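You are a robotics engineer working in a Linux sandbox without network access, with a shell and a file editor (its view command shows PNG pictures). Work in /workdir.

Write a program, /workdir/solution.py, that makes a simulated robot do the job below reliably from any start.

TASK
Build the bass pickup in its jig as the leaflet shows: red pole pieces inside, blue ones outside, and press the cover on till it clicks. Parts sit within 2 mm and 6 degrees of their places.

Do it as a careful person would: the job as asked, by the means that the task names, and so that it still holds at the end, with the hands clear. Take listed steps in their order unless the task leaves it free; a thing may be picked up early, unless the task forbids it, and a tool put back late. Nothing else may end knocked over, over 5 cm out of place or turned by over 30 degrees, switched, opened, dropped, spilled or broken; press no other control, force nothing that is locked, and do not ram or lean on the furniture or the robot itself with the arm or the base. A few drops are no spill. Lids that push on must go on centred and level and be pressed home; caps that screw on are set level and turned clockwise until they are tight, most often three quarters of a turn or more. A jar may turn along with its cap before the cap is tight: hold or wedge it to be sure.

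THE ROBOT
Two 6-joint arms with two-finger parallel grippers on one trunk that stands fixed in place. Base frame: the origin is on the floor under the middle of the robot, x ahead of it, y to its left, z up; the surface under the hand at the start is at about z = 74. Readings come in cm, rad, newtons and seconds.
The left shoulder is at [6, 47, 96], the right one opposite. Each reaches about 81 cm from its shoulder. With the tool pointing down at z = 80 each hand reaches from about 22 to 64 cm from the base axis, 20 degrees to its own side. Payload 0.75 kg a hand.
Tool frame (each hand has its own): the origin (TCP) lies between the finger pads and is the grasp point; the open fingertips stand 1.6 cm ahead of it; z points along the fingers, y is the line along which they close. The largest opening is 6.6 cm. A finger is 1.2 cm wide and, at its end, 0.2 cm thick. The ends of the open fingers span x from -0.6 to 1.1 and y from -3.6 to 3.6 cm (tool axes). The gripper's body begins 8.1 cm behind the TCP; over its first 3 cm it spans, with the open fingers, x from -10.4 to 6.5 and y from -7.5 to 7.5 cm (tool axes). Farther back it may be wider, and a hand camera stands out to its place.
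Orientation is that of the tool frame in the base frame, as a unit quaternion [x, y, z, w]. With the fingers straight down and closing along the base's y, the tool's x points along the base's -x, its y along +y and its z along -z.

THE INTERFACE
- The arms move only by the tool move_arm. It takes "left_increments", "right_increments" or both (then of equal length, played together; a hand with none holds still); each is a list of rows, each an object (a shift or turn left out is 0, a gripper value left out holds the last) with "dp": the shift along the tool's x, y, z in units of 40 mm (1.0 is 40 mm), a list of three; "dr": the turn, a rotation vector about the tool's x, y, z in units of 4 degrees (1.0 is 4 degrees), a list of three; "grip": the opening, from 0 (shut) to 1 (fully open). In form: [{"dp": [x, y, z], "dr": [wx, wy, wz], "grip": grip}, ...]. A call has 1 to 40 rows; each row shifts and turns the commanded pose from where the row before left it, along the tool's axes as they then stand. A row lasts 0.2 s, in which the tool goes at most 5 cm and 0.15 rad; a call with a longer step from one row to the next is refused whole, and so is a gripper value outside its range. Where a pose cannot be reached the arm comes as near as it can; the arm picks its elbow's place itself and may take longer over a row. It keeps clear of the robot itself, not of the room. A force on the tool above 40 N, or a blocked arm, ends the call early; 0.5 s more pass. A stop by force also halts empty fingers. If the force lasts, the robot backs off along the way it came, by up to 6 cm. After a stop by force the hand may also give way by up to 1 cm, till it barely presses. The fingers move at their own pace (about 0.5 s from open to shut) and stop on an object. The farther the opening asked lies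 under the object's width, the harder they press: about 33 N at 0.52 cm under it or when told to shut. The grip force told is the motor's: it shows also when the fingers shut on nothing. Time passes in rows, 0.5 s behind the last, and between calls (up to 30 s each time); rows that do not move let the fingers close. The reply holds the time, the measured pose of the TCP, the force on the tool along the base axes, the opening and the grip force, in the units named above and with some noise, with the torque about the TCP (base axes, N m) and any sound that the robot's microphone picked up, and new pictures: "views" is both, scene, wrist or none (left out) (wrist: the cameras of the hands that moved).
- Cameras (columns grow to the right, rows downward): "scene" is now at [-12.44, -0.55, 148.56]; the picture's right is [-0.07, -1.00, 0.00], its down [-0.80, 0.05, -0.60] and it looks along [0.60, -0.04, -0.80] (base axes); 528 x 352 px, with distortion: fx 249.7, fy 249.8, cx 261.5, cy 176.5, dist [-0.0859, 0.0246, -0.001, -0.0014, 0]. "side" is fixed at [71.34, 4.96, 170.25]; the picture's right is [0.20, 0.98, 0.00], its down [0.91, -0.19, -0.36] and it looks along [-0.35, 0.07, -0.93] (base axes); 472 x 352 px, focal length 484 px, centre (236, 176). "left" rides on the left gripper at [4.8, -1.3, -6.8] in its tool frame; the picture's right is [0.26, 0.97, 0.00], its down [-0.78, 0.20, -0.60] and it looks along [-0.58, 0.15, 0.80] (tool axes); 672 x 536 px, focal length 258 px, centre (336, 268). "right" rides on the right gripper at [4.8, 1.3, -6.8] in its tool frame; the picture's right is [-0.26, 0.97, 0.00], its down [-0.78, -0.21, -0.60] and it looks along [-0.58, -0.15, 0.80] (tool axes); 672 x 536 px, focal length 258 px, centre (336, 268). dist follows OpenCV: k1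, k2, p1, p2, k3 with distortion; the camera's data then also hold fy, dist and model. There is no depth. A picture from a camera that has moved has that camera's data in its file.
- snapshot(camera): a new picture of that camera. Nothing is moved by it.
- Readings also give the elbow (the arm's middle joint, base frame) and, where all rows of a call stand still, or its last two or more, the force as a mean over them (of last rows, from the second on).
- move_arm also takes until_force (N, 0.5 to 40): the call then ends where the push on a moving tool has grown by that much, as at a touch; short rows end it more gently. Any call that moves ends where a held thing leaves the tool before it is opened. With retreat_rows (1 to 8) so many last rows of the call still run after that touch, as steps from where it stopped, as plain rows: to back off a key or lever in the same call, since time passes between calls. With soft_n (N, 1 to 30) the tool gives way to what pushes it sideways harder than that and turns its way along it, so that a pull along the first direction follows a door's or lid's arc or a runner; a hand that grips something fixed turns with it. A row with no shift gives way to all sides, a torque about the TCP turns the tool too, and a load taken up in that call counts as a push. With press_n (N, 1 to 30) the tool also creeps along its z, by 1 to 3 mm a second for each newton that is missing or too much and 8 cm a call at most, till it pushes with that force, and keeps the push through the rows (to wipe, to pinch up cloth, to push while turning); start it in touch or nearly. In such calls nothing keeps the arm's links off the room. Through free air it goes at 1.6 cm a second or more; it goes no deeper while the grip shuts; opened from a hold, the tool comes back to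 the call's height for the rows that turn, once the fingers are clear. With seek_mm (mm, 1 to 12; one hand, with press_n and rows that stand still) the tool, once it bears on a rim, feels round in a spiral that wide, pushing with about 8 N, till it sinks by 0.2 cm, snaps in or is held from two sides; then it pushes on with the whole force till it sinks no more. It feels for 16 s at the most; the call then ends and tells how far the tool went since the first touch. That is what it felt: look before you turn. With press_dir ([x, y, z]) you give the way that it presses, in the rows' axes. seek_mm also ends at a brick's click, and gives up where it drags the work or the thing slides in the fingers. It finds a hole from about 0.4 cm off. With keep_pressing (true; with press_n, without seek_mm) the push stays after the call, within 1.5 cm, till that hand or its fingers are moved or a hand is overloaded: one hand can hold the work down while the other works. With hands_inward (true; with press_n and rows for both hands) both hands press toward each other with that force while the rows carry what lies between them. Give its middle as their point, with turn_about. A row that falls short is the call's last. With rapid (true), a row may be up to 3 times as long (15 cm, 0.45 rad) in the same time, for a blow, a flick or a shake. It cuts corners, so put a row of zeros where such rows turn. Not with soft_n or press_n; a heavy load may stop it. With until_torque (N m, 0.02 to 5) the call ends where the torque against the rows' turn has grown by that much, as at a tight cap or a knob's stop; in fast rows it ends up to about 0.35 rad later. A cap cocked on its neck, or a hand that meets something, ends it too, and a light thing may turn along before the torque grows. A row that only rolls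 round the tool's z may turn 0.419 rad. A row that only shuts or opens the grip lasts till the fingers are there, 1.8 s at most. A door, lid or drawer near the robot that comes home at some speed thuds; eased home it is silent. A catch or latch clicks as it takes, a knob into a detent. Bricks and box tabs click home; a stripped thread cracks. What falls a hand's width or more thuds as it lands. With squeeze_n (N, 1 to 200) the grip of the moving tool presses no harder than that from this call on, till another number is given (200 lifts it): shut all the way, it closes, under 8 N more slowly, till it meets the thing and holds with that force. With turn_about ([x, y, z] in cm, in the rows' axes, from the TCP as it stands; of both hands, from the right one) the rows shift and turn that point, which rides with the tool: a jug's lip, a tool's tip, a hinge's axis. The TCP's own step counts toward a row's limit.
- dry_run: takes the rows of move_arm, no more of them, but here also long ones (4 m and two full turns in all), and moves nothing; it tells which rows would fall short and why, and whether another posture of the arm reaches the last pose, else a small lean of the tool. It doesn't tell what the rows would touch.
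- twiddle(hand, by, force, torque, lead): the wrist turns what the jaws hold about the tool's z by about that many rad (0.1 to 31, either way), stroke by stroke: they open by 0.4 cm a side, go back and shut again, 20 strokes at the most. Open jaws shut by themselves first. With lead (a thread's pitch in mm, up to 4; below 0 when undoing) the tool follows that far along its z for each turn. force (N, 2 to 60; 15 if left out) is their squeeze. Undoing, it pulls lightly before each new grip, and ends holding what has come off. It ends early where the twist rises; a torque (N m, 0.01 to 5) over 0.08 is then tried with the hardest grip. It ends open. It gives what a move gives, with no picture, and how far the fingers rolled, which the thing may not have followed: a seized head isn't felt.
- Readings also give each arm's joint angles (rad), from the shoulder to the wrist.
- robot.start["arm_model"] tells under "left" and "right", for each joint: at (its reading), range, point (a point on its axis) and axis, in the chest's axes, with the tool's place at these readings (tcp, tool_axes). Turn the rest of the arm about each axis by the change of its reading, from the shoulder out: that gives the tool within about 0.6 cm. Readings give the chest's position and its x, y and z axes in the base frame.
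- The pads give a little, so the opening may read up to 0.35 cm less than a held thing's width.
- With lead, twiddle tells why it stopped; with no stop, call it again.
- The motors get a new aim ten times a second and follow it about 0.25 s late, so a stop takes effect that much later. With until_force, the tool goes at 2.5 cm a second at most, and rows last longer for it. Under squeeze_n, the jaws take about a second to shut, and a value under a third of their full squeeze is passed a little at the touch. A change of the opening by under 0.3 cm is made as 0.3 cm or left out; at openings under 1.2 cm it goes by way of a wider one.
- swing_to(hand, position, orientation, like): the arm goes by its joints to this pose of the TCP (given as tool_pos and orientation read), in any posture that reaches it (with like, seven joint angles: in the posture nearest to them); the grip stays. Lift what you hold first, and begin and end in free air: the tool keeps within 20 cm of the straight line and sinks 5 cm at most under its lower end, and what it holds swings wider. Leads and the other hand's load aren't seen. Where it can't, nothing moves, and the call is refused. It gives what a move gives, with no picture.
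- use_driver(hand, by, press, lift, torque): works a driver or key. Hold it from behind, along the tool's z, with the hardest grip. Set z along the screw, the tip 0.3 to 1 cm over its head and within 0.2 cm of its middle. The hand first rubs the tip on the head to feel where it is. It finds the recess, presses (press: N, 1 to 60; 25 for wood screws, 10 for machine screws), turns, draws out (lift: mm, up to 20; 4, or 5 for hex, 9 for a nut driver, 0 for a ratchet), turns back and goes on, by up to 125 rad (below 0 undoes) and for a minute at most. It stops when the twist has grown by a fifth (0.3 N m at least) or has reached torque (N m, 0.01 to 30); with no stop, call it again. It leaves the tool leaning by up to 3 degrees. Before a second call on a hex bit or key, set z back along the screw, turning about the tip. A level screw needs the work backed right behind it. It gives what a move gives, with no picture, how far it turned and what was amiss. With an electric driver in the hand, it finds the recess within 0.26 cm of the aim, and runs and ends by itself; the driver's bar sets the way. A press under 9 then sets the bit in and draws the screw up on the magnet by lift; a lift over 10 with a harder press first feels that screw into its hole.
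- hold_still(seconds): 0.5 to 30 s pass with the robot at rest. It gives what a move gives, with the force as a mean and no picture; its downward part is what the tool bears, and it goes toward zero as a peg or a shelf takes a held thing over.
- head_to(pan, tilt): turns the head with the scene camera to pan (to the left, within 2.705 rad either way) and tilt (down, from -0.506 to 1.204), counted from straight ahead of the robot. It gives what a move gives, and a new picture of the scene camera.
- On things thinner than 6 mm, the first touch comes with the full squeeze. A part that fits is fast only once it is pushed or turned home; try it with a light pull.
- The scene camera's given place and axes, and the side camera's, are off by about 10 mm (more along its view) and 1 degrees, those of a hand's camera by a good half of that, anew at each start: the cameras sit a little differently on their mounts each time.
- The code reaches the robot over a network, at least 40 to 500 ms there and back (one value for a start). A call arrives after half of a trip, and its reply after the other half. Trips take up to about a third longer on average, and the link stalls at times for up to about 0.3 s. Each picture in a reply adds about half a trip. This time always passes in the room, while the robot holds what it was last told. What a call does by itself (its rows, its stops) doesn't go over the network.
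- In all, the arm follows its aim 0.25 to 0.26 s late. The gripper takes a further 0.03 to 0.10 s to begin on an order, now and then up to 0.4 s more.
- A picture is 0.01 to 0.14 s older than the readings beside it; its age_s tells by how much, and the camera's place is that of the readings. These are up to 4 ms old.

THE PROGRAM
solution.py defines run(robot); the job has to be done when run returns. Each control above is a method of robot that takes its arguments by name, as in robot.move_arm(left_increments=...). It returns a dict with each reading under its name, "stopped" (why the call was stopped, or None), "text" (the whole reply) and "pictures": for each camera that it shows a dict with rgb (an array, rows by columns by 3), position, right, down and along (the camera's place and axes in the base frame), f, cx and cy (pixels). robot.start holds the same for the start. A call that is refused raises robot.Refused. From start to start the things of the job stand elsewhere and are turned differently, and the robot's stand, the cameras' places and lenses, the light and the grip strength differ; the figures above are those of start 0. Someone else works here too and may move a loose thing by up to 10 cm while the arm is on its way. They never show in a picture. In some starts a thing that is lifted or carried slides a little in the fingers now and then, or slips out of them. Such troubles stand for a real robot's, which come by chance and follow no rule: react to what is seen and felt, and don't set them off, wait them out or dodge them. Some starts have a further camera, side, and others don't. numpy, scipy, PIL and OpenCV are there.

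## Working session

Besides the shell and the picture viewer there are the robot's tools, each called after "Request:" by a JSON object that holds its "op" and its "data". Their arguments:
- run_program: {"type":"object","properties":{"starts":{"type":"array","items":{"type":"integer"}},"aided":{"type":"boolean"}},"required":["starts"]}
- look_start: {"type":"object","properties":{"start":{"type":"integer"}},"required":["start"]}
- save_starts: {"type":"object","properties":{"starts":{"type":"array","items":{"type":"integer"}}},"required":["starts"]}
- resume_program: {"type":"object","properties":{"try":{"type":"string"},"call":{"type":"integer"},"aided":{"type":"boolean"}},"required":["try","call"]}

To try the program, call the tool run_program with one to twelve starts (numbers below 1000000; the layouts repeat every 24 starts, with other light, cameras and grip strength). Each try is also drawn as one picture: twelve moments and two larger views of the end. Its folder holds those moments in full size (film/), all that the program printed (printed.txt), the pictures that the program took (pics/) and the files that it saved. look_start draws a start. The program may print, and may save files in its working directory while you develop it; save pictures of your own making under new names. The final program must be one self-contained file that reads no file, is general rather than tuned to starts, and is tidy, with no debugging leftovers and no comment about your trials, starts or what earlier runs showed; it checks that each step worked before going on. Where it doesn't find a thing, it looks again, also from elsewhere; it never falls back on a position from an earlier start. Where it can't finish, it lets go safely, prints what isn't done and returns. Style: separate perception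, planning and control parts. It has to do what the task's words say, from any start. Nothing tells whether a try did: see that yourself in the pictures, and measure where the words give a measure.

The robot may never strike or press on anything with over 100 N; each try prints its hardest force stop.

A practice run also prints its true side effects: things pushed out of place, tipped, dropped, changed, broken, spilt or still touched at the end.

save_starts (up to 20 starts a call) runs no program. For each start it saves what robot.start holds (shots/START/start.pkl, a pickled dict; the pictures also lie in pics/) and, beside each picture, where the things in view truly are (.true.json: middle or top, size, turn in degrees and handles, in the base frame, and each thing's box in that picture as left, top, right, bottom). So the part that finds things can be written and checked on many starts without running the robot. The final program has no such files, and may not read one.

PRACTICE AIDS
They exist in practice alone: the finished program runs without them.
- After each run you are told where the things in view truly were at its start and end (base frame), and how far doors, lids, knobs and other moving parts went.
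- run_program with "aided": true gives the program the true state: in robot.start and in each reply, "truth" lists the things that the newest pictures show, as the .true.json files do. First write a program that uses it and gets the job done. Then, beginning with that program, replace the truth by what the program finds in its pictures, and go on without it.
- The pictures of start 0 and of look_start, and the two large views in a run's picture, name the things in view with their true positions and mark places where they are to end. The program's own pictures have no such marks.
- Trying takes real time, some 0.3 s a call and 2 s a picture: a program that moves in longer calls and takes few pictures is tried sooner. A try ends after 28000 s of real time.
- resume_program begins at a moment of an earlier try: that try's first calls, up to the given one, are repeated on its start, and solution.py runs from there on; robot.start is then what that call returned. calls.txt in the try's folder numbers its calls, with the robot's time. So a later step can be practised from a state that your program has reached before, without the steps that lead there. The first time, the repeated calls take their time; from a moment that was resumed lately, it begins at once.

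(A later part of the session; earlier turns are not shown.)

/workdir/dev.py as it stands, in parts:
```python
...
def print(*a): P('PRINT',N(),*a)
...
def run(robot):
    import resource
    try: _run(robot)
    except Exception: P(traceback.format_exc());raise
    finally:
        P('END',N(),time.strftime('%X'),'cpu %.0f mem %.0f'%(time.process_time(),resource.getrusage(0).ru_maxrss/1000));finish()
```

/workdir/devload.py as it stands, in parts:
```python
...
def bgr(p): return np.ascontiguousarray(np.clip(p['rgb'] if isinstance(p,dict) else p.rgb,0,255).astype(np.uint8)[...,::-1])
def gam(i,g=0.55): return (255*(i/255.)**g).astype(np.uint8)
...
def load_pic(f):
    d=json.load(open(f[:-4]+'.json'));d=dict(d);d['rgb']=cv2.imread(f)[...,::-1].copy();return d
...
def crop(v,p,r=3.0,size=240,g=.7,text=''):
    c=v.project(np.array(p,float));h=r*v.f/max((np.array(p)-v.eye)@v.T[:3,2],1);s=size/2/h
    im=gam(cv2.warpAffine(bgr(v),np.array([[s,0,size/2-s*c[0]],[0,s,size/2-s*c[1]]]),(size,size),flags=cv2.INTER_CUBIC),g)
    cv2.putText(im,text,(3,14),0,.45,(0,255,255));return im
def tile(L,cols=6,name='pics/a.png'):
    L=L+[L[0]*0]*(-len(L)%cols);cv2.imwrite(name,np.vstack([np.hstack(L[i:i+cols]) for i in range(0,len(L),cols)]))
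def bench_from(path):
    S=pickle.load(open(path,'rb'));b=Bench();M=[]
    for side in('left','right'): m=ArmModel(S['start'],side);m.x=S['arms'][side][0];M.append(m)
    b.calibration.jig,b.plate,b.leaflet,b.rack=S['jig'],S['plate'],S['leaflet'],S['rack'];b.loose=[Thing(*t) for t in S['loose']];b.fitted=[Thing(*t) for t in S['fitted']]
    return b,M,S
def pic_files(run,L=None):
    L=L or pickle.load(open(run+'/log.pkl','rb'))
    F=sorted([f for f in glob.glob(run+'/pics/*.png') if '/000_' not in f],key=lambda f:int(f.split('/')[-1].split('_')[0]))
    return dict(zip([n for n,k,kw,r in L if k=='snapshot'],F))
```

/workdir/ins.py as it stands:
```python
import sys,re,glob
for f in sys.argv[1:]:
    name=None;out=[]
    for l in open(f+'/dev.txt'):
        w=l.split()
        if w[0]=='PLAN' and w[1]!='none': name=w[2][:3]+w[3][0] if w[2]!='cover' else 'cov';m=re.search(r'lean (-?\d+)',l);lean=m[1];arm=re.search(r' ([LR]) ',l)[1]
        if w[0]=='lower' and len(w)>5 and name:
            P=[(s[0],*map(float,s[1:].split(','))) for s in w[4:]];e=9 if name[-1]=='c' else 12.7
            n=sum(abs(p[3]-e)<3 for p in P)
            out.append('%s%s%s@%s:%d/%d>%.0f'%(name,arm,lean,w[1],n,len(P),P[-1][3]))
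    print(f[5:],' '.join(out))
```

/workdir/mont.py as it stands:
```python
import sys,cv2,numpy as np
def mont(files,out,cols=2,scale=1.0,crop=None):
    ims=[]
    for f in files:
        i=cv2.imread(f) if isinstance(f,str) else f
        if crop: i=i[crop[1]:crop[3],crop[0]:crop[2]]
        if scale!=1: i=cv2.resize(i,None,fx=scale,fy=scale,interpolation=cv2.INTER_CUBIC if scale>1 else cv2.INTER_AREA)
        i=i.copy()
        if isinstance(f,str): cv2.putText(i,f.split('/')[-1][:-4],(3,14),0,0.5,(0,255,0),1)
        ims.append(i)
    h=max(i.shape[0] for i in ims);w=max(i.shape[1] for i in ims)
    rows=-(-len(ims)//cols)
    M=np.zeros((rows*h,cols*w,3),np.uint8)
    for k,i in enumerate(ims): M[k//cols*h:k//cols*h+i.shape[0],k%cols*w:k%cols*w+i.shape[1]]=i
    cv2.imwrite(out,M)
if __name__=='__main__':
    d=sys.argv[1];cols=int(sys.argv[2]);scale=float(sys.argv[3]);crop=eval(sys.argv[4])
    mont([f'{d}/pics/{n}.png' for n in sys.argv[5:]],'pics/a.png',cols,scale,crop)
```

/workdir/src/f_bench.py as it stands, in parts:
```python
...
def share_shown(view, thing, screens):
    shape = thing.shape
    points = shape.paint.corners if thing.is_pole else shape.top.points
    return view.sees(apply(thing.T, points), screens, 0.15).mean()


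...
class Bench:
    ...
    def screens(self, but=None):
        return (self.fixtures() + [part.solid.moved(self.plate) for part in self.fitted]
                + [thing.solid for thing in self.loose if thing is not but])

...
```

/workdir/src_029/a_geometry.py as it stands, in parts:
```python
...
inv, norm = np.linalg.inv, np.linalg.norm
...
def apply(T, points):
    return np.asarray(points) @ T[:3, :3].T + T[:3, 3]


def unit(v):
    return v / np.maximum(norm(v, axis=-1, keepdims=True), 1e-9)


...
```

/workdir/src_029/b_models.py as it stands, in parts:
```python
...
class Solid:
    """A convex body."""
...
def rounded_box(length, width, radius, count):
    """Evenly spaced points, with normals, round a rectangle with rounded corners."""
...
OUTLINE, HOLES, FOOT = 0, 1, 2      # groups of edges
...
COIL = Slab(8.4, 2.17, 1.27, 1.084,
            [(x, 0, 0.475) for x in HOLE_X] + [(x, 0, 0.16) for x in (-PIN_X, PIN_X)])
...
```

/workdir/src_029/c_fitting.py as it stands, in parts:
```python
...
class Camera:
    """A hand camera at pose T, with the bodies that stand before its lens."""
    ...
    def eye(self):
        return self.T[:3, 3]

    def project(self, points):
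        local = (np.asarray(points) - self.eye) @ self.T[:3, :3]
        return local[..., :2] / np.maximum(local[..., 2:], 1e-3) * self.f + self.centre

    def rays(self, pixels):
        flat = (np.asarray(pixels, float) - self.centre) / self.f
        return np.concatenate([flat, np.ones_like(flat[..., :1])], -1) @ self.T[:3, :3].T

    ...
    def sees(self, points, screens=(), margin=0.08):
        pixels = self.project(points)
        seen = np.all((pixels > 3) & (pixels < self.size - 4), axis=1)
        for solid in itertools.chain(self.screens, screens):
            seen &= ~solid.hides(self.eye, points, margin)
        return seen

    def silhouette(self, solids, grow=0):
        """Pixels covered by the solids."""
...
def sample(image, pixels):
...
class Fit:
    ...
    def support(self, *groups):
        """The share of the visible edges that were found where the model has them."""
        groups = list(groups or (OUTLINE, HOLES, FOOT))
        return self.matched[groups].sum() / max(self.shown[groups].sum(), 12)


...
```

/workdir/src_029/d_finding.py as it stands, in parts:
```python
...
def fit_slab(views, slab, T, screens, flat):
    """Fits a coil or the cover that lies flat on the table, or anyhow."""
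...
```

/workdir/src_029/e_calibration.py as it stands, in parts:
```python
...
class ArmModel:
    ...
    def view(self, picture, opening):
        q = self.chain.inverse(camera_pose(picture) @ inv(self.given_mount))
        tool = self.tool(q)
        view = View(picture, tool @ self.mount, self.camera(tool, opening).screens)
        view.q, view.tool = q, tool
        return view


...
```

View /workdir/pics/a.png

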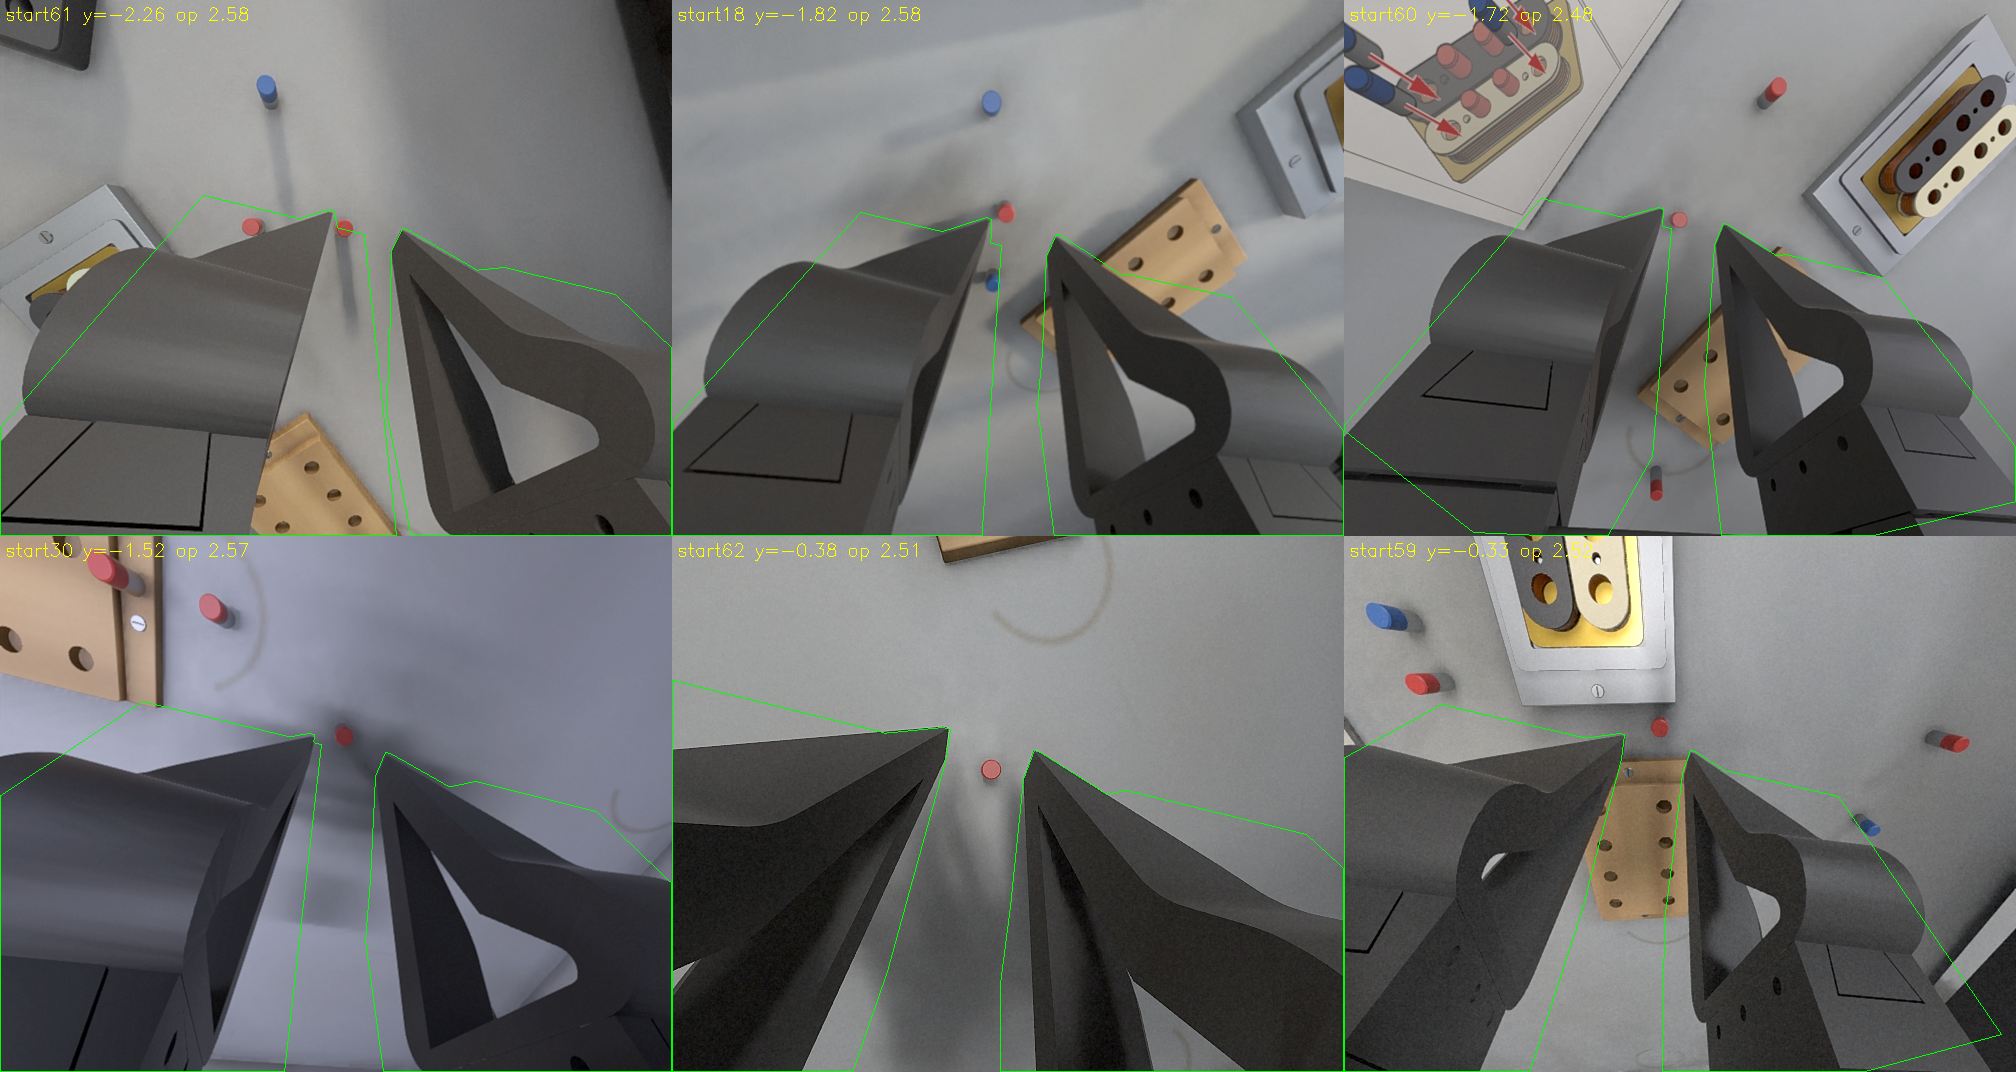

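```bash
cd /workdir; cat > an6.py <<'E'
from devload import *
import os
def get(run,side='left',lo=2.3,hi=2.7):
    st=sorted(glob.glob(run+'/state_*.pkl'))
    b,M,S=bench_from(st[0]);log=pickle.load(open(run+'/log.pkl','rb'));F=pic_files(run,log);m=M[side=='right']
    for n,f in F.items():
        if f[:-4].split('_')[-1]!=side: continue
        op=[r[side+'_gripper_width'] for k,_,_,r in log if k<n and 'left_gripper_width' in r][-1]
        if lo<op<hi: return m,load_pic(f),op
m,p,op=get('runs/030_start61')
c=Camera(p,m.mount)
r=c.rays(np.array([[331,212],[268,438.]]));n=unit(np.cross(*r));n*=np.sign(n[1])
for x,z in((.88,1.65),(0,0),(1.5,-1.8),(2.7,-4),(0,-4),(0,-6.9)):
    print(x,z,c.eye[1]-(n[0]*(x-c.eye[0])+n[2]*(z-c.eye[2]))/n[1]+op/2)
import sys
SEC=eval(sys.argv[1])
def pieces(op):
    return [Solid([(x,s*(op/2+y),z) for z,x0,x1,y0,y1 in ab for x in (x0,x1) for y in (y0,y1)]) for s in(1,-1) for ab in zip(SEC,SEC[1:])]
L=[]
for a in [('runs/030_start61',),('runs/029_start18',),('runs/030_start60',),('runs/029_start30',),('runs/030_start62',),('runs/030_start59',),('runs/030_start61','right',6,7),('runs/029_start39','right',6,7),('runs/030_start62','left',6,7)]:
    m,p,op=get(*a);c=Camera(p,m.mount)
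    im=gam(bgr(p),.7);mm=c.silhouette(pieces(op)).astype(np.uint8)
    cv2.drawContours(im,cv2.findContours(mm,cv2.RETR_LIST,cv2.CHAIN_APPROX_NONE)[0],-1,(0,255,0),1)
    L.append(im[150:])
tile(L,3)
E
python3 an6.py "((1.65,-0.18,0.88,0,0.2),(-1.8,-1.9,1.5,0.35,1.9),(-3.2,-2.8,2.5,0.5,2.6),(-4.3,-2.8,2.8,0.65,2.8),(-6.9,-2.4,2.4,0.9,2.8))"
```

```text
0.88 1.65 -0.11357294160293208
0 0 -0.282610882714331
1.5 -1.8 -0.46375937408303036
2.7 -4 -0.6860014891524613
0 -4 -0.689575735211551
0 -6.9 -0.9846252532720356
```

View /workdir/pics/a.png

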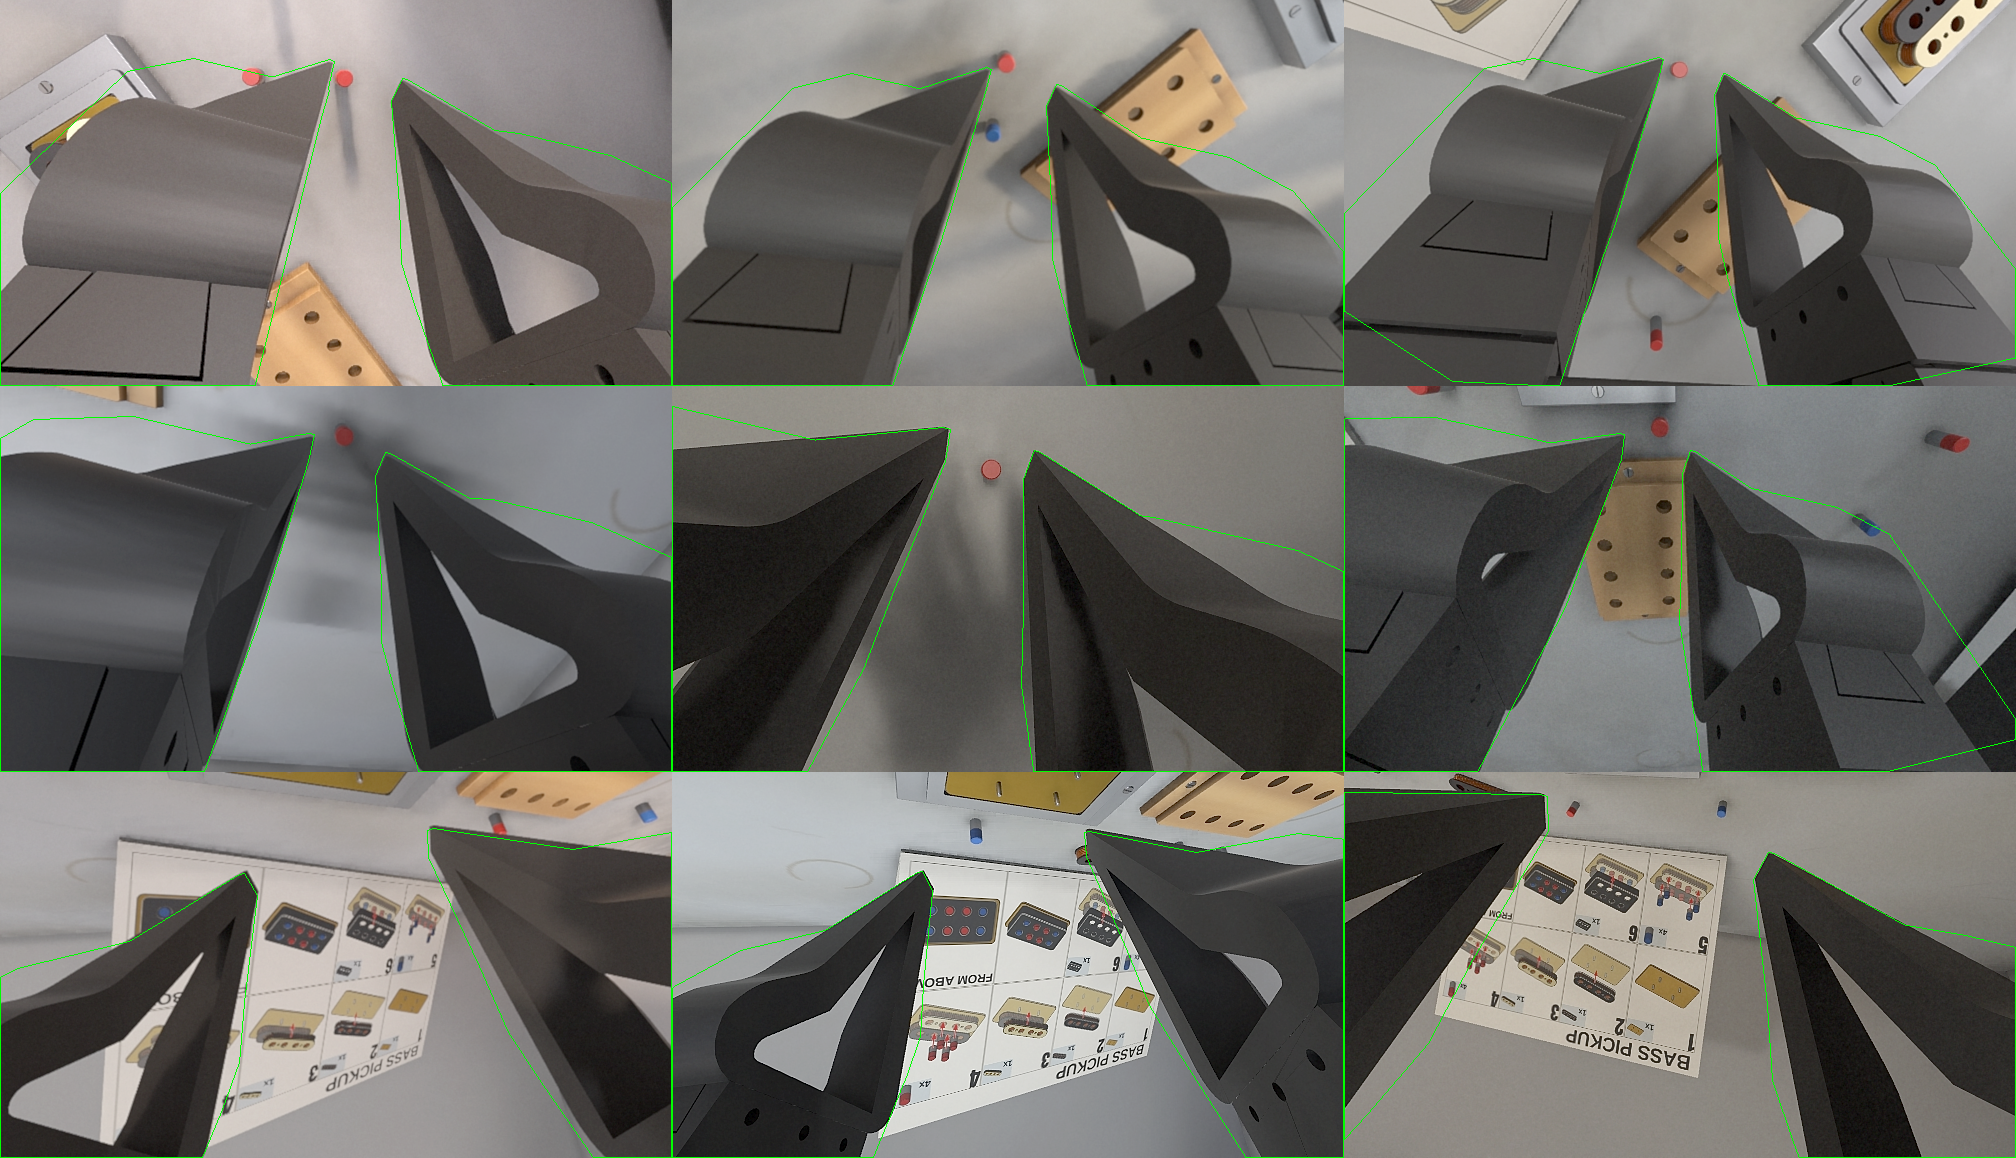

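```bash
cd /workdir; cat > an7.py <<'E'
from devload import *
import os,sys
from multiprocessing import Pool
def one(run):
    st=sorted(glob.glob(run+'/state_*.pkl'),key=lambda f:int(f.split('_')[-1][:-4]))
    b,M,S=bench_from(st[0]);log=pickle.load(open(run+'/log.pkl','rb'));F=pic_files(run,log)
    tr={}
    for t in S['start']['truth']:
        pass
    n0=int(st[0].split('_')[-1][:-4]);out=[]
    coils=[t for t in b.loose if t.shape is COIL]
    for n,f in F.items():
        if n>n0+8: break
        side=f[:-4].split('_')[-1];m=M[side=='right']
        op=[r[side+'_gripper_width'] for k,_,_,r in log if k<n and 'left_gripper_width' in r][-1]
        v=m.view(load_pic(f),op)
        for t in coils:
            if norm(t.middle-v.eye)<45 and share_shown(v,t,b.screens(t))>.7:
                fit=fit_slab([v],COIL,t.T,b.screens(t),True)
                if fit.support(OUTLINE)>.6 and fit.support(HOLES)>.5:
                    P=apply(fit.T,[(x,y,COIL.height) for x in np.linspace(-3,3,13) for y in (-.8,.8)])
                    c=np.median(sample(v.rgb,v.project(P[v.sees(P,b.screens(t))])),0)
                    raw=np.median(sample(v.picture['rgb'].astype(np.float32),v.project(P[v.sees(P,b.screens(t))])),0)
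                    R=apply(fit.T,rounded_box(11,5,2.4,40)[0]);R=R[v.sees(R,b.screens())]
                    tb=np.median(sample(v.rgb,v.project(R)),0)
                    out.append((run[-7:],n,t.name,c,tb,raw,crop(v,t.middle,5,160,1,'%s %d'%(run[-2:],n))))
    return out
if __name__=='__main__':
    O=sum(Pool(4).map(one,sorted(glob.glob('runs/029*')+glob.glob('runs/030*'))),[])
    pickle.dump(O,open('coils.pkl','wb'))
    for nm in('black coil','cream coil'):
        A=[o for o in O if o[2]==nm and o[0]!='start49'];c=np.array([o[3] for o in A]);tb=np.array([o[4] for o in A])
        print(nm,len(A))
        for lab,val in(('red',c[:,0]),('r/b',c[:,0]/c[:,2]),('rel bright',c.mean(1)/tb.mean(1)),('rel r/b',c[:,0]/c[:,2]/(tb[:,0]/tb[:,2])),('rel rg/b',(c[:,0]+c[:,1])/c[:,2]/((tb[:,0]+tb[:,1])/tb[:,2]))):
            print('  ',lab,np.quantile(val,[0,.02,.1,.5,.9,.98,1]))
    for o in O:
        if o[0]=='start49': print(o[:6])
    O.sort(key=lambda o:abs(o[3][0]/o[3][2]-1.1));tile([o[6] for o in O[:24]],8)
E
python3 an7.py
```

```text
black coil 138
   red [ 25.59  28.64  33.70  45.75  74.27  84.80  94.89]
   r/b [ 0.87  0.89  0.92  0.97  1.01  1.03  1.06]
   rel bright [ 0.27  0.29  0.33  0.38  0.62  0.70  0.75]
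   rel r/b [ 0.91  0.94  0.97  1.00  1.03  1.04  1.07]
   rel rg/b [ 0.92  0.94  0.97  0.99  1.01  1.02  1.05]
cream coil 128
   red [  98.41  113.90  130.40  187.84  218.15  229.14  243.77]
   r/b [ 1.06  1.15  1.22  1.29  1.34  1.37  1.44]
   rel bright [ 0.98  1.22  1.35  1.48  1.64  1.77  2.11]
   rel r/b [ 1.16  1.19  1.27  1.34  1.40  1.42  1.42]
   rel rg/b [ 1.14  1.17  1.24  1.30  1.34  1.35  1.36]
('start49', 3, 'black coil', array([ 166.36,  158.77,  149.09], dtype=float32), array([ 120.64,  122.77,  121.77], dtype=float32), array([ 255.09,  255.36,  254.70], dtype=float32))
('start49', 12, 'black coil', array([ 164.92,  157.79,  150.21], dtype=float32), array([ 127.18,  130.15,  130.90], dtype=float32), array([ 254.25,  253.78,  254.11], dtype=float32))
('start49', 14, 'black coil', array([ 172.31,  165.96,  159.48], dtype=float32), array([ 123.59,  125.01,  128.78], dtype=float32), array([ 254.16,  257.23,  255.17], dtype=float32))
('start49', 16, 'black coil', array([ 174.64,  169.79,  160.52], dtype=float32), array([ 127.99,  131.93,  132.06], dtype=float32), array([ 254.68,  254.68,  254.16], dtype=float32))
('start49', 30, 'black coil', array([ 188.61,  194.07,  170.92], dtype=float32), array([ 131.71,  134.89,  133.89], dtype=float32), array([ 253.06,  247.44,  219.35], dtype=float32))
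('start49', 36, 'black coil', array([ 182.99,  189.01,  168.07], dtype=float32), array([ 128.55,  131.85,  132.29], dtype=float32), array([ 236.36,  231.54,  205.89], dtype=float32))
('start49', 40, 'black coil', array([ 172.49,  177.45,  159.75], dtype=float32), array([ 124.75,  124.98,  124.99], dtype=float32), array([ 254.42,  254.35,  230.30], dtype=float32))
('start49', 57, 'black coil', array([ 186.22,  191.12,  167.17], dtype=float32), array([ 129.32,  131.60,  130.75], dtype=float32), array([ 243.64,  238.91,  210.36], dtype=float32))
('start49', 59, 'black coil', array([ 168.01,  167.67,  145.16], dtype=float32), array([ 118.01,  117.24,  116.38], dtype=float32), array([ 246.41,  240.32,  210.48], dtype=float32))
('start49', 66, 'black coil', array([ 180.51,  174.78,  164.96], dtype=float32), array([ 127.02,  131.30,  131.36], dtype=float32), array([ 254.21,  254.89,  254.31], dtype=float32))
('start49', 73, 'black coil', array([ 161.57,  160.12,  150.46], dtype=float32), array([ 126.97,  133.69,  133.24], dtype=float32), array([ 254.48,  254.86,  254.53], dtype=float32))
('start49', 78, 'black coil', array([ 172.22,  169.04,  161.90], dtype=float32), array([ 120.85,  126.21,  128.05], dtype=float32), array([ 254.03,  254.97,  253.64], dtype=float32))
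('start49', 80, 'black coil', array([ 185.96,  181.03,  167.82], dtype=float32), array([ 129.22,  133.56,  131.76], dtype=float32), array([ 254.15,  254.95,  253.13], dtype=float32))
('start49', 85, 'black coil', array([ 174.79,  182.01,  166.36], dtype=float32), array([ 128.39,  130.25,  130.84], dtype=float32), array([ 254.90,  254.81,  231.51], dtype=float32))
('start49', 87, 'black coil', array([ 188.72,  195.16,  170.99], dtype=float32), array([ 130.19,  133.48,  132.42], dtype=float32), array([ 240.62,  235.82,  208.04], dtype=float32))
('start49', 91, 'black coil', array([ 170.19,  170.71,  149.33], dtype=float32), array([ 120.11,  120.02,  118.69], dtype=float32), array([ 236.85,  231.89,  205.33], dtype=float32))
```

View /workdir/pics/a.png

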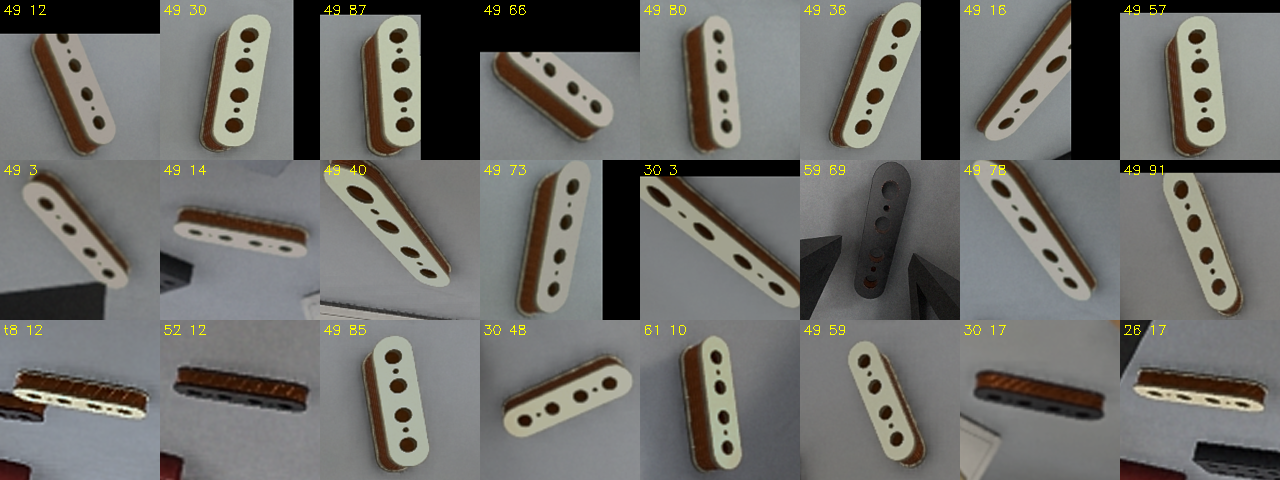

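```bash
cd /workdir; cat > an8.py <<'E'
from devload import *
import os,sys
from multiprocessing import Pool
def one(run):
    st=sorted(glob.glob(run+'/state_*.pkl'),key=lambda f:int(f.split('_')[-1][:-4]));ns=[int(f.split('_')[-1][:-4]) for f in st]
    log=pickle.load(open(run+'/log.pkl','rb'));F=pic_files(run,log);out=[]
    for n,f in F.items():
        k=max([0]+[i for i,a in enumerate(ns) if a<=n]);b,M,S=bench_from(st[k])
        coils=[t for t in b.loose if t.shape is COIL]
        if not coils: continue
        side=f[:-4].split('_')[-1];m=M[side=='right']
        op=[r[side+'_gripper_width'] for k,_,_,r in log if k<n and 'left_gripper_width' in r][-1]
        v=m.view(load_pic(f),op)
        for t in coils:
            if norm(t.middle-v.eye)<45 and share_shown(v,t,b.screens(t))>.3:
                fit=fit_slab([v],COIL,t.T,b.screens(t),True)
                if fit.support(OUTLINE)>.5 and fit.support(HOLES)>.5:
                    P=apply(fit.T,[(x,y,COIL.height) for x in np.linspace(-3,3,13) for y in (-.8,.8)])
                    c=np.median(sample(v.rgb,v.project(P[v.sees(P,b.screens(t))])),0)
                    R=apply(fit.T,rounded_box(11,5,2.4,40)[0]);R=R[v.sees(R,b.screens())]
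                    tb=np.median(np.vstack([sample(v.rgb,v.project(R)),[[120]*3]*5]),0) if len(R) else np.ones(3)*120
                    name=t.name
                    if run.endswith('49') and (norm(t.T[:2,3]-(57,-5))<2 or norm(t.T[:2,3]-(38,0))<2): name='cream coil'
                    out.append((run[-7:],n,name,c,tb,norm(t.middle-v.eye),crop(v,t.middle,5,160,1,'%s %d'%(run[-2:],n))))
    return out
if __name__=='__main__':
    O=sum(Pool(4).map(one,sorted(glob.glob('runs/029*')+glob.glob('runs/030*'))),[])
    pickle.dump(O,open('coils.pkl','wb'))
    for nm in('black coil','cream coil'):
        A=[o for o in O if o[2]==nm];c=np.array([o[3] for o in A]);tb=np.array([o[4] for o in A])
        print(nm,len(A))
        for w in (1,2,3):
          for lab,r in(('abs',c/120),('rel',c/tb),('mix',c/np.sqrt(tb*120))):
            val=np.log(r.mean(1))+w*np.log((r[:,0]+r[:,1])/2/r[:,2])
            print('  ',w,lab,np.quantile(val,[0,.01,.05,.5,.95,.99,1]))
E
python3 an8.py
```

```text
black coil 197
   1 abs [-1.70 -1.58 -1.37 -0.97 -0.40 -0.25 -0.19]
   1 rel [-1.39 -1.28 -1.19 -1.00 -0.41 -0.30 -0.25]
   1 mix [-1.54 -1.42 -1.26 -0.98 -0.41 -0.28 -0.23]
   2 abs [-1.79 -1.63 -1.44 -1.00 -0.44 -0.31 -0.22]
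   2 rel [-1.42 -1.30 -1.21 -1.01 -0.43 -0.30 -0.24]
   2 mix [-1.60 -1.47 -1.30 -1.00 -0.44 -0.31 -0.23]
   3 abs [-1.89 -1.68 -1.50 -1.01 -0.46 -0.35 -0.20]
   3 rel [-1.44 -1.37 -1.23 -1.02 -0.44 -0.29 -0.22]
   3 mix [-1.67 -1.49 -1.32 -1.02 -0.47 -0.33 -0.21]
cream coil 278
   1 abs [-0.26  0.01  0.13  0.54  0.74  0.81  0.85]
   1 rel [-0.07  0.27  0.36  0.63  0.75  0.85  1.01]
   1 mix [-0.16  0.15  0.32  0.57  0.72  0.76  0.84]
   2 abs [-0.00  0.22  0.38  0.75  0.96  1.11  1.15]
   2 rel [ 0.20  0.37  0.47  0.87  1.02  1.13  1.29]
   2 mix [ 0.10  0.39  0.47  0.81  0.97  1.04  1.11]
   3 abs [ 0.25  0.46  0.53  0.97  1.21  1.37  1.57]
   3 rel [ 0.44  0.46  0.56  1.12  1.32  1.42  1.57]
   3 mix [ 0.36  0.47  0.57  1.04  1.22  1.34  1.48]
```

```bash
cd /workdir; grep -A3 -B2 "PRINT 312" runs/030_start59/dev.txt | cut -c1-250; grep -A4 -B3 "PRINT 486" runs/030_start67/dev.txt | cut -c1-250; python3 ins.py runs/030_start* 2>&1 | tail -30 | cut -c1-220; grep bear runs/030*/dev.txt | cut -c1-260; cat ed.py; cat hset.py
```

```text
PLAN 308 blue pole [41.71 26.61] seat L  lean -6 off 0.0 cost 2.7 span 43.4 56.4 (2.5s)
  located 312 [0.0 0.0 0.0|0.0 0.0 0.0] blup(61.1,13.8) covo(45.5,-20.0) blup(30.3,32.9) blup(33.7,26.5)
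PRINT 312 Trying again: the blue pole is not where it was.
checkpoint 312 t=611 16:15:09
search 1 calls 312 314 missing [] blup(61.1,13.8) covo(45.5,-20.0) blup(30.3,32.9) blup(33.7,26.6) blup(44.8,35.1) leaflet [68.19 13.43] rack [50.91 28.44]
PLAN 314 blue pole [33.71 26.56] seat L  lean -6 off 0.0 cost 2.7 span 33.5 56.4 (2.6s)
checkpoint 483 t=802 16:22:55
PLAN 483 cover [ 57.75 -21.22] seat R  lean -33 off 0.0 cost 1.6 span 52.9 57.4 (0.1s)
  located 486 [0.0 0.0 0.0|0.0 -0.0 -0.0] 
PRINT 486 Trying again: the cover is not where it was.
checkpoint 486 t=813 16:23:07
search 1 calls 486 488 missing [] covo(52.7,-24.4) leaflet [69.53 -4.01] rack [50.76 18.23]
PLAN 488 cover [ 52.68 -24.41] seat R  lean -30 off 1.0 cost 2.4 span 45.6 57.4 (0.1s)
  lower 492 0.05 21 p-0.2,0.0,-0.0
030_start49 blacL-18@205:18/35>9 blacL-18@244:5/18>1 crecL-6@299:8/18>6 redpL-9@353:10/21>7 redpL-15@400:2/8>4 redpL-15@434:5/11>4 redpL-21@468:10/18>7 blupL-6@510:6/12>3 blupL-15@552:5/18>1 blupL-6@597:7/18>4 blupL-9@63
030_start52 blacL-24@142:8/20>1 crecL-18@190:2/5>5 redpL-15@217:7/16>4 redpL-24@264:2/7>4 redpL-24@293:5/14>4 redpR-36@338:3/13>2 blupL-15@376:8/19>4 blupL-30@424:9/23>3 blupL-12@476:7/16>4 blupL-18@517:5/14>4 covL-45@55
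030_start55 blacL-12@69:1/7>1 crecL-18@125:10/19>6 redpL-9@163:3/8>3 redpL-15@204:2/9>4 redpL-21@235:2/8>3 redpL-36@268:4/11>4 blupL-6@321:6/16>4 blupL-15@359:5/13>3 blupL-6@398:6/17>4 blupL-30@435:4/11>6 covL-9@518:4/17
030_start59 blacL-12@90:5/18>2 crecL-6@133:3/6>5 redpL-9@175:3/9>4 redpL-15@208:2/9>4 redpL-6@243:5/14>4 redpL-18@292:3/11>4 blupL-6@338:5/13>4 blupL-15@374:4/11>4 blupL-6@408:5/14>4 blupL-24@448:7/19>5 covL-9@528:6/20>2
030_start60 blacR-42@86:9/21>1 crecR-30@131:8/11>7 redpL-27@173:5/12>3 redpL-42@214:3/11>4 redpL-24@250:4/11>4 redpL-39@309:4/8>3 blupL-24@340:11/19>3 blupR-27@380:6/10>8 blupL-18@419:7/20>4 blupR-33@468:8/16>4 covR-33@5
030_start61 blacL-39@69:2/7>1 crecR-30@101:8/13>6 redpL-27@138:7/12>4 redpR-30@173:3/9>3 redpL-24@211:5/16>4
030_start62 blacR-36@96:3/10>0 crecL-33@134:5/8>7 redpL-30@166:16/21>10 redpL-30@191:5/21>4 redpR-30@233:2/9>4 redpL-24@262:5/12>4 redpR-33@297:2/8>4 blupL-24@334:7/18>4 blupR-24@378:2/8>4 blupL-18@411:5/11>4 blupL-33@45
030_start64 blacR-36@71:4/17>1 crecL-30@123:3/13>5 redpL-27@161:2/18>4 redpL-42@203:18/25>12 redpL-42@232:5/19>4 redpL-21@276:8/24>4 redpL-27@321:9/17>8 blupL-21@359:1/8>5 blupR-24@396:11/22>6 blupL-18@444:2/11>2 blupL-3
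030_start67 blacL-39@81:4/17>2 crecR-30@121:6/8>6 redpL-27@152:5/18>4 redpR-27@207:3/7>4 redpL-21@235:6/13>4 redpR-42@273:12/23>4 blupL-24@318:11/19>4 blupR-24@371:6/9>3 blupL-18@405:6/16>5 blupL-39@462:7/16>6 covR-30@51
030_start69 blacR-45@94:5/18>2 crecR-30@156:6/14>6 redpL-30@198:10/20>7 redpR-27@246:4/16>4 redpL-24@289:11/22>5 redpR-33@333:7/13>4 blupL-24@373:16/20>4 blupR-24@417:5/13>4 blupL-18@455:2/15>4 blupL-33@508:6/16>4 covR-2
runs/030_start49/dev.txt:  bear 739 5 True 2,0,-0.3/14,0,8 2,0,-0.6/13,2,12 2,0,-0.7/10,2,16 2,1,-2.0/5,1,21 -1,1,0.3/-18,-1,1
runs/030_start52/dev.txt:  bear 602 5 True 1,0,-1.2/12,1,8 2,0,-1.3/8,1,14 2,0,-1.6/5,1,16 1,0,-2.9/0,1,22 -1,0,-1.8/-18,-2,3
runs/030_start55/dev.txt:  bear 545 5 True 1,0,-0.5/15,1,9 1,-0,-0.7/11,1,14 1,-0,-0.9/8,-0,16 0,0,-1.8/3,-1,22 -2,0,-1.4/-18,-1,3
runs/030_start59/dev.txt:  bear 562 5 True 1,0,-0.4/7,1,13 1,0,-0.7/4,0,17 1,0,-1.6/0,0,22 0,-0,-1.0/-17,-1,2
runs/030_start60/dev.txt:  bear 563 5 True 1,-0,-0.9/9,2,9 1,-0,-0.9/-8,0,10 2,-0,-1.2/6,1,14 1,-0,-2.3/-3,1,21 -2,0,-1.5/-15,-1,4
runs/030_start62/dev.txt:  bear 532 5 True 2,-0,-0.2/12,-1,8 2,-1,-0.3/10,-1,11 3,-1,-0.8/5,-1,14 3,-1,-0.9/5,-2,18 2,-1,-1.3/-1,-2,23 -1,-1,-1.1/-19,1,2
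runs/030_start64/dev.txt:  bear 560 5 True 1,-0,-0.4/6,3,9 1,-0,-0.5/1,1,13 1,0,-0.8/5,1,14 1,0,-1.5/-2,2,20 -2,0,-1.1/-14,-1,3
runs/030_start67/dev.txt:  bear 549 5 True 1,-0,-0.2/12,1,8 2,-0,-0.7/7,2,13 3,-0,-1.3/5,1,16 2,-0,-1.7/2,2,20 -1,-0,-1.1/-16,-1,5
runs/030_start69/dev.txt:  bear 585 5 True 0,-0,-0.2/8,2,12 1,-0,-0.7/3,1,15 0,-0,-1.4/-3,1,19 -1,-0,-0.8/-14,-2,6
def sub(p,pairs):
    p='/workdir/src/'+p if '/' not in p else p
    s=open(p).read()
    for a,b in pairs:
        if isinstance(a,tuple):
            i=s.index(a[0]);j=s.index(a[1],i) if a[1] else len(s);s=s[:i]+b+s[j:]
        else:
            assert a in s,(p,a);s=s.replace(a,b,1)
    open(p,'w').write(s)
from devload import *
import re
def held_set(runs,kinds=('red','blue')):
    for run in runs:
        L={n:r for n,k,kw,r in pickle.load(open(run+'/log.pkl','rb'))};M={s:model_from(sorted(glob.glob(run+'/state_*.pkl'))[0],s)[0] for s in('left','right')};k=0
        F=pic_files(run)
        for l in open(run+'/dev.txt'):
            w=re.sub(r'[\[\]|]',' ',l).split()
            if w[0]=='PLAN' and w[1]!='none':
                name=w[2]+' '+w[3] if w[2]!='cover' else 'cover';lean=int(re.search(r'lean (-?\d+)',l)[1]);off=float(re.search(r'off (\S+)',l)[1]);side='left' if ' L ' in l else 'right';k=0
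            if w[0]=='held' and name.split()[0] in kinds:
                n=int(w[1]);v=M[side].view(load_pic(F[n]),L[n-1][side+'_gripper_width']+PAD_GIVE if side+'_gripper_width' in L[n-1] else 1.15)
                sh=SHAPES[name];bite=GRIP_DEPTH[name]-TIP_HALF_WIDTH*abs(np.sin(lean*DEG))
                H=inv(pose(hand_axes(0,lean*DEG),(off,0,sh.height-bite))@shift(*-TIP))
                t=max([t for t in L[n].get('truth',[]) if name in t['name'] and 'leaflet' not in t['name']],key=lambda t:t['centre'][2],default=None)
                st=max([f for f in glob.glob(run+'/state_*.pkl') if int(f.split('_')[-1][:-4])<n],key=lambda f:int(f.split('_')[-1][:-4]));b=bench_from(st)[0]
                yield dict(bench=b,run=run[5:8]+'_'+run.split('start')[1],n=n,k=k,v=v,load=Thing(name,H),lean=lean,tilt=t and t['tilt'],fit=w[2:],truth=t);k+=1
if __name__=='__main__':
    I=[]
    for d in held_set(['runs/025_start%d'%s for s in(6,2,7,17,10,0)]):
        if d['k']==0 or d['tilt'] and d['tilt']>10:
            I.append(crop(d['v'],apply(d['v'].tool@d['load'].T,(0,0,1.6)),1.5,150,.6,'%s:%d %d t%s'%(d['run'][4:],d['n'],d['lean'],d['tilt'])))
    tile(I,12)
```

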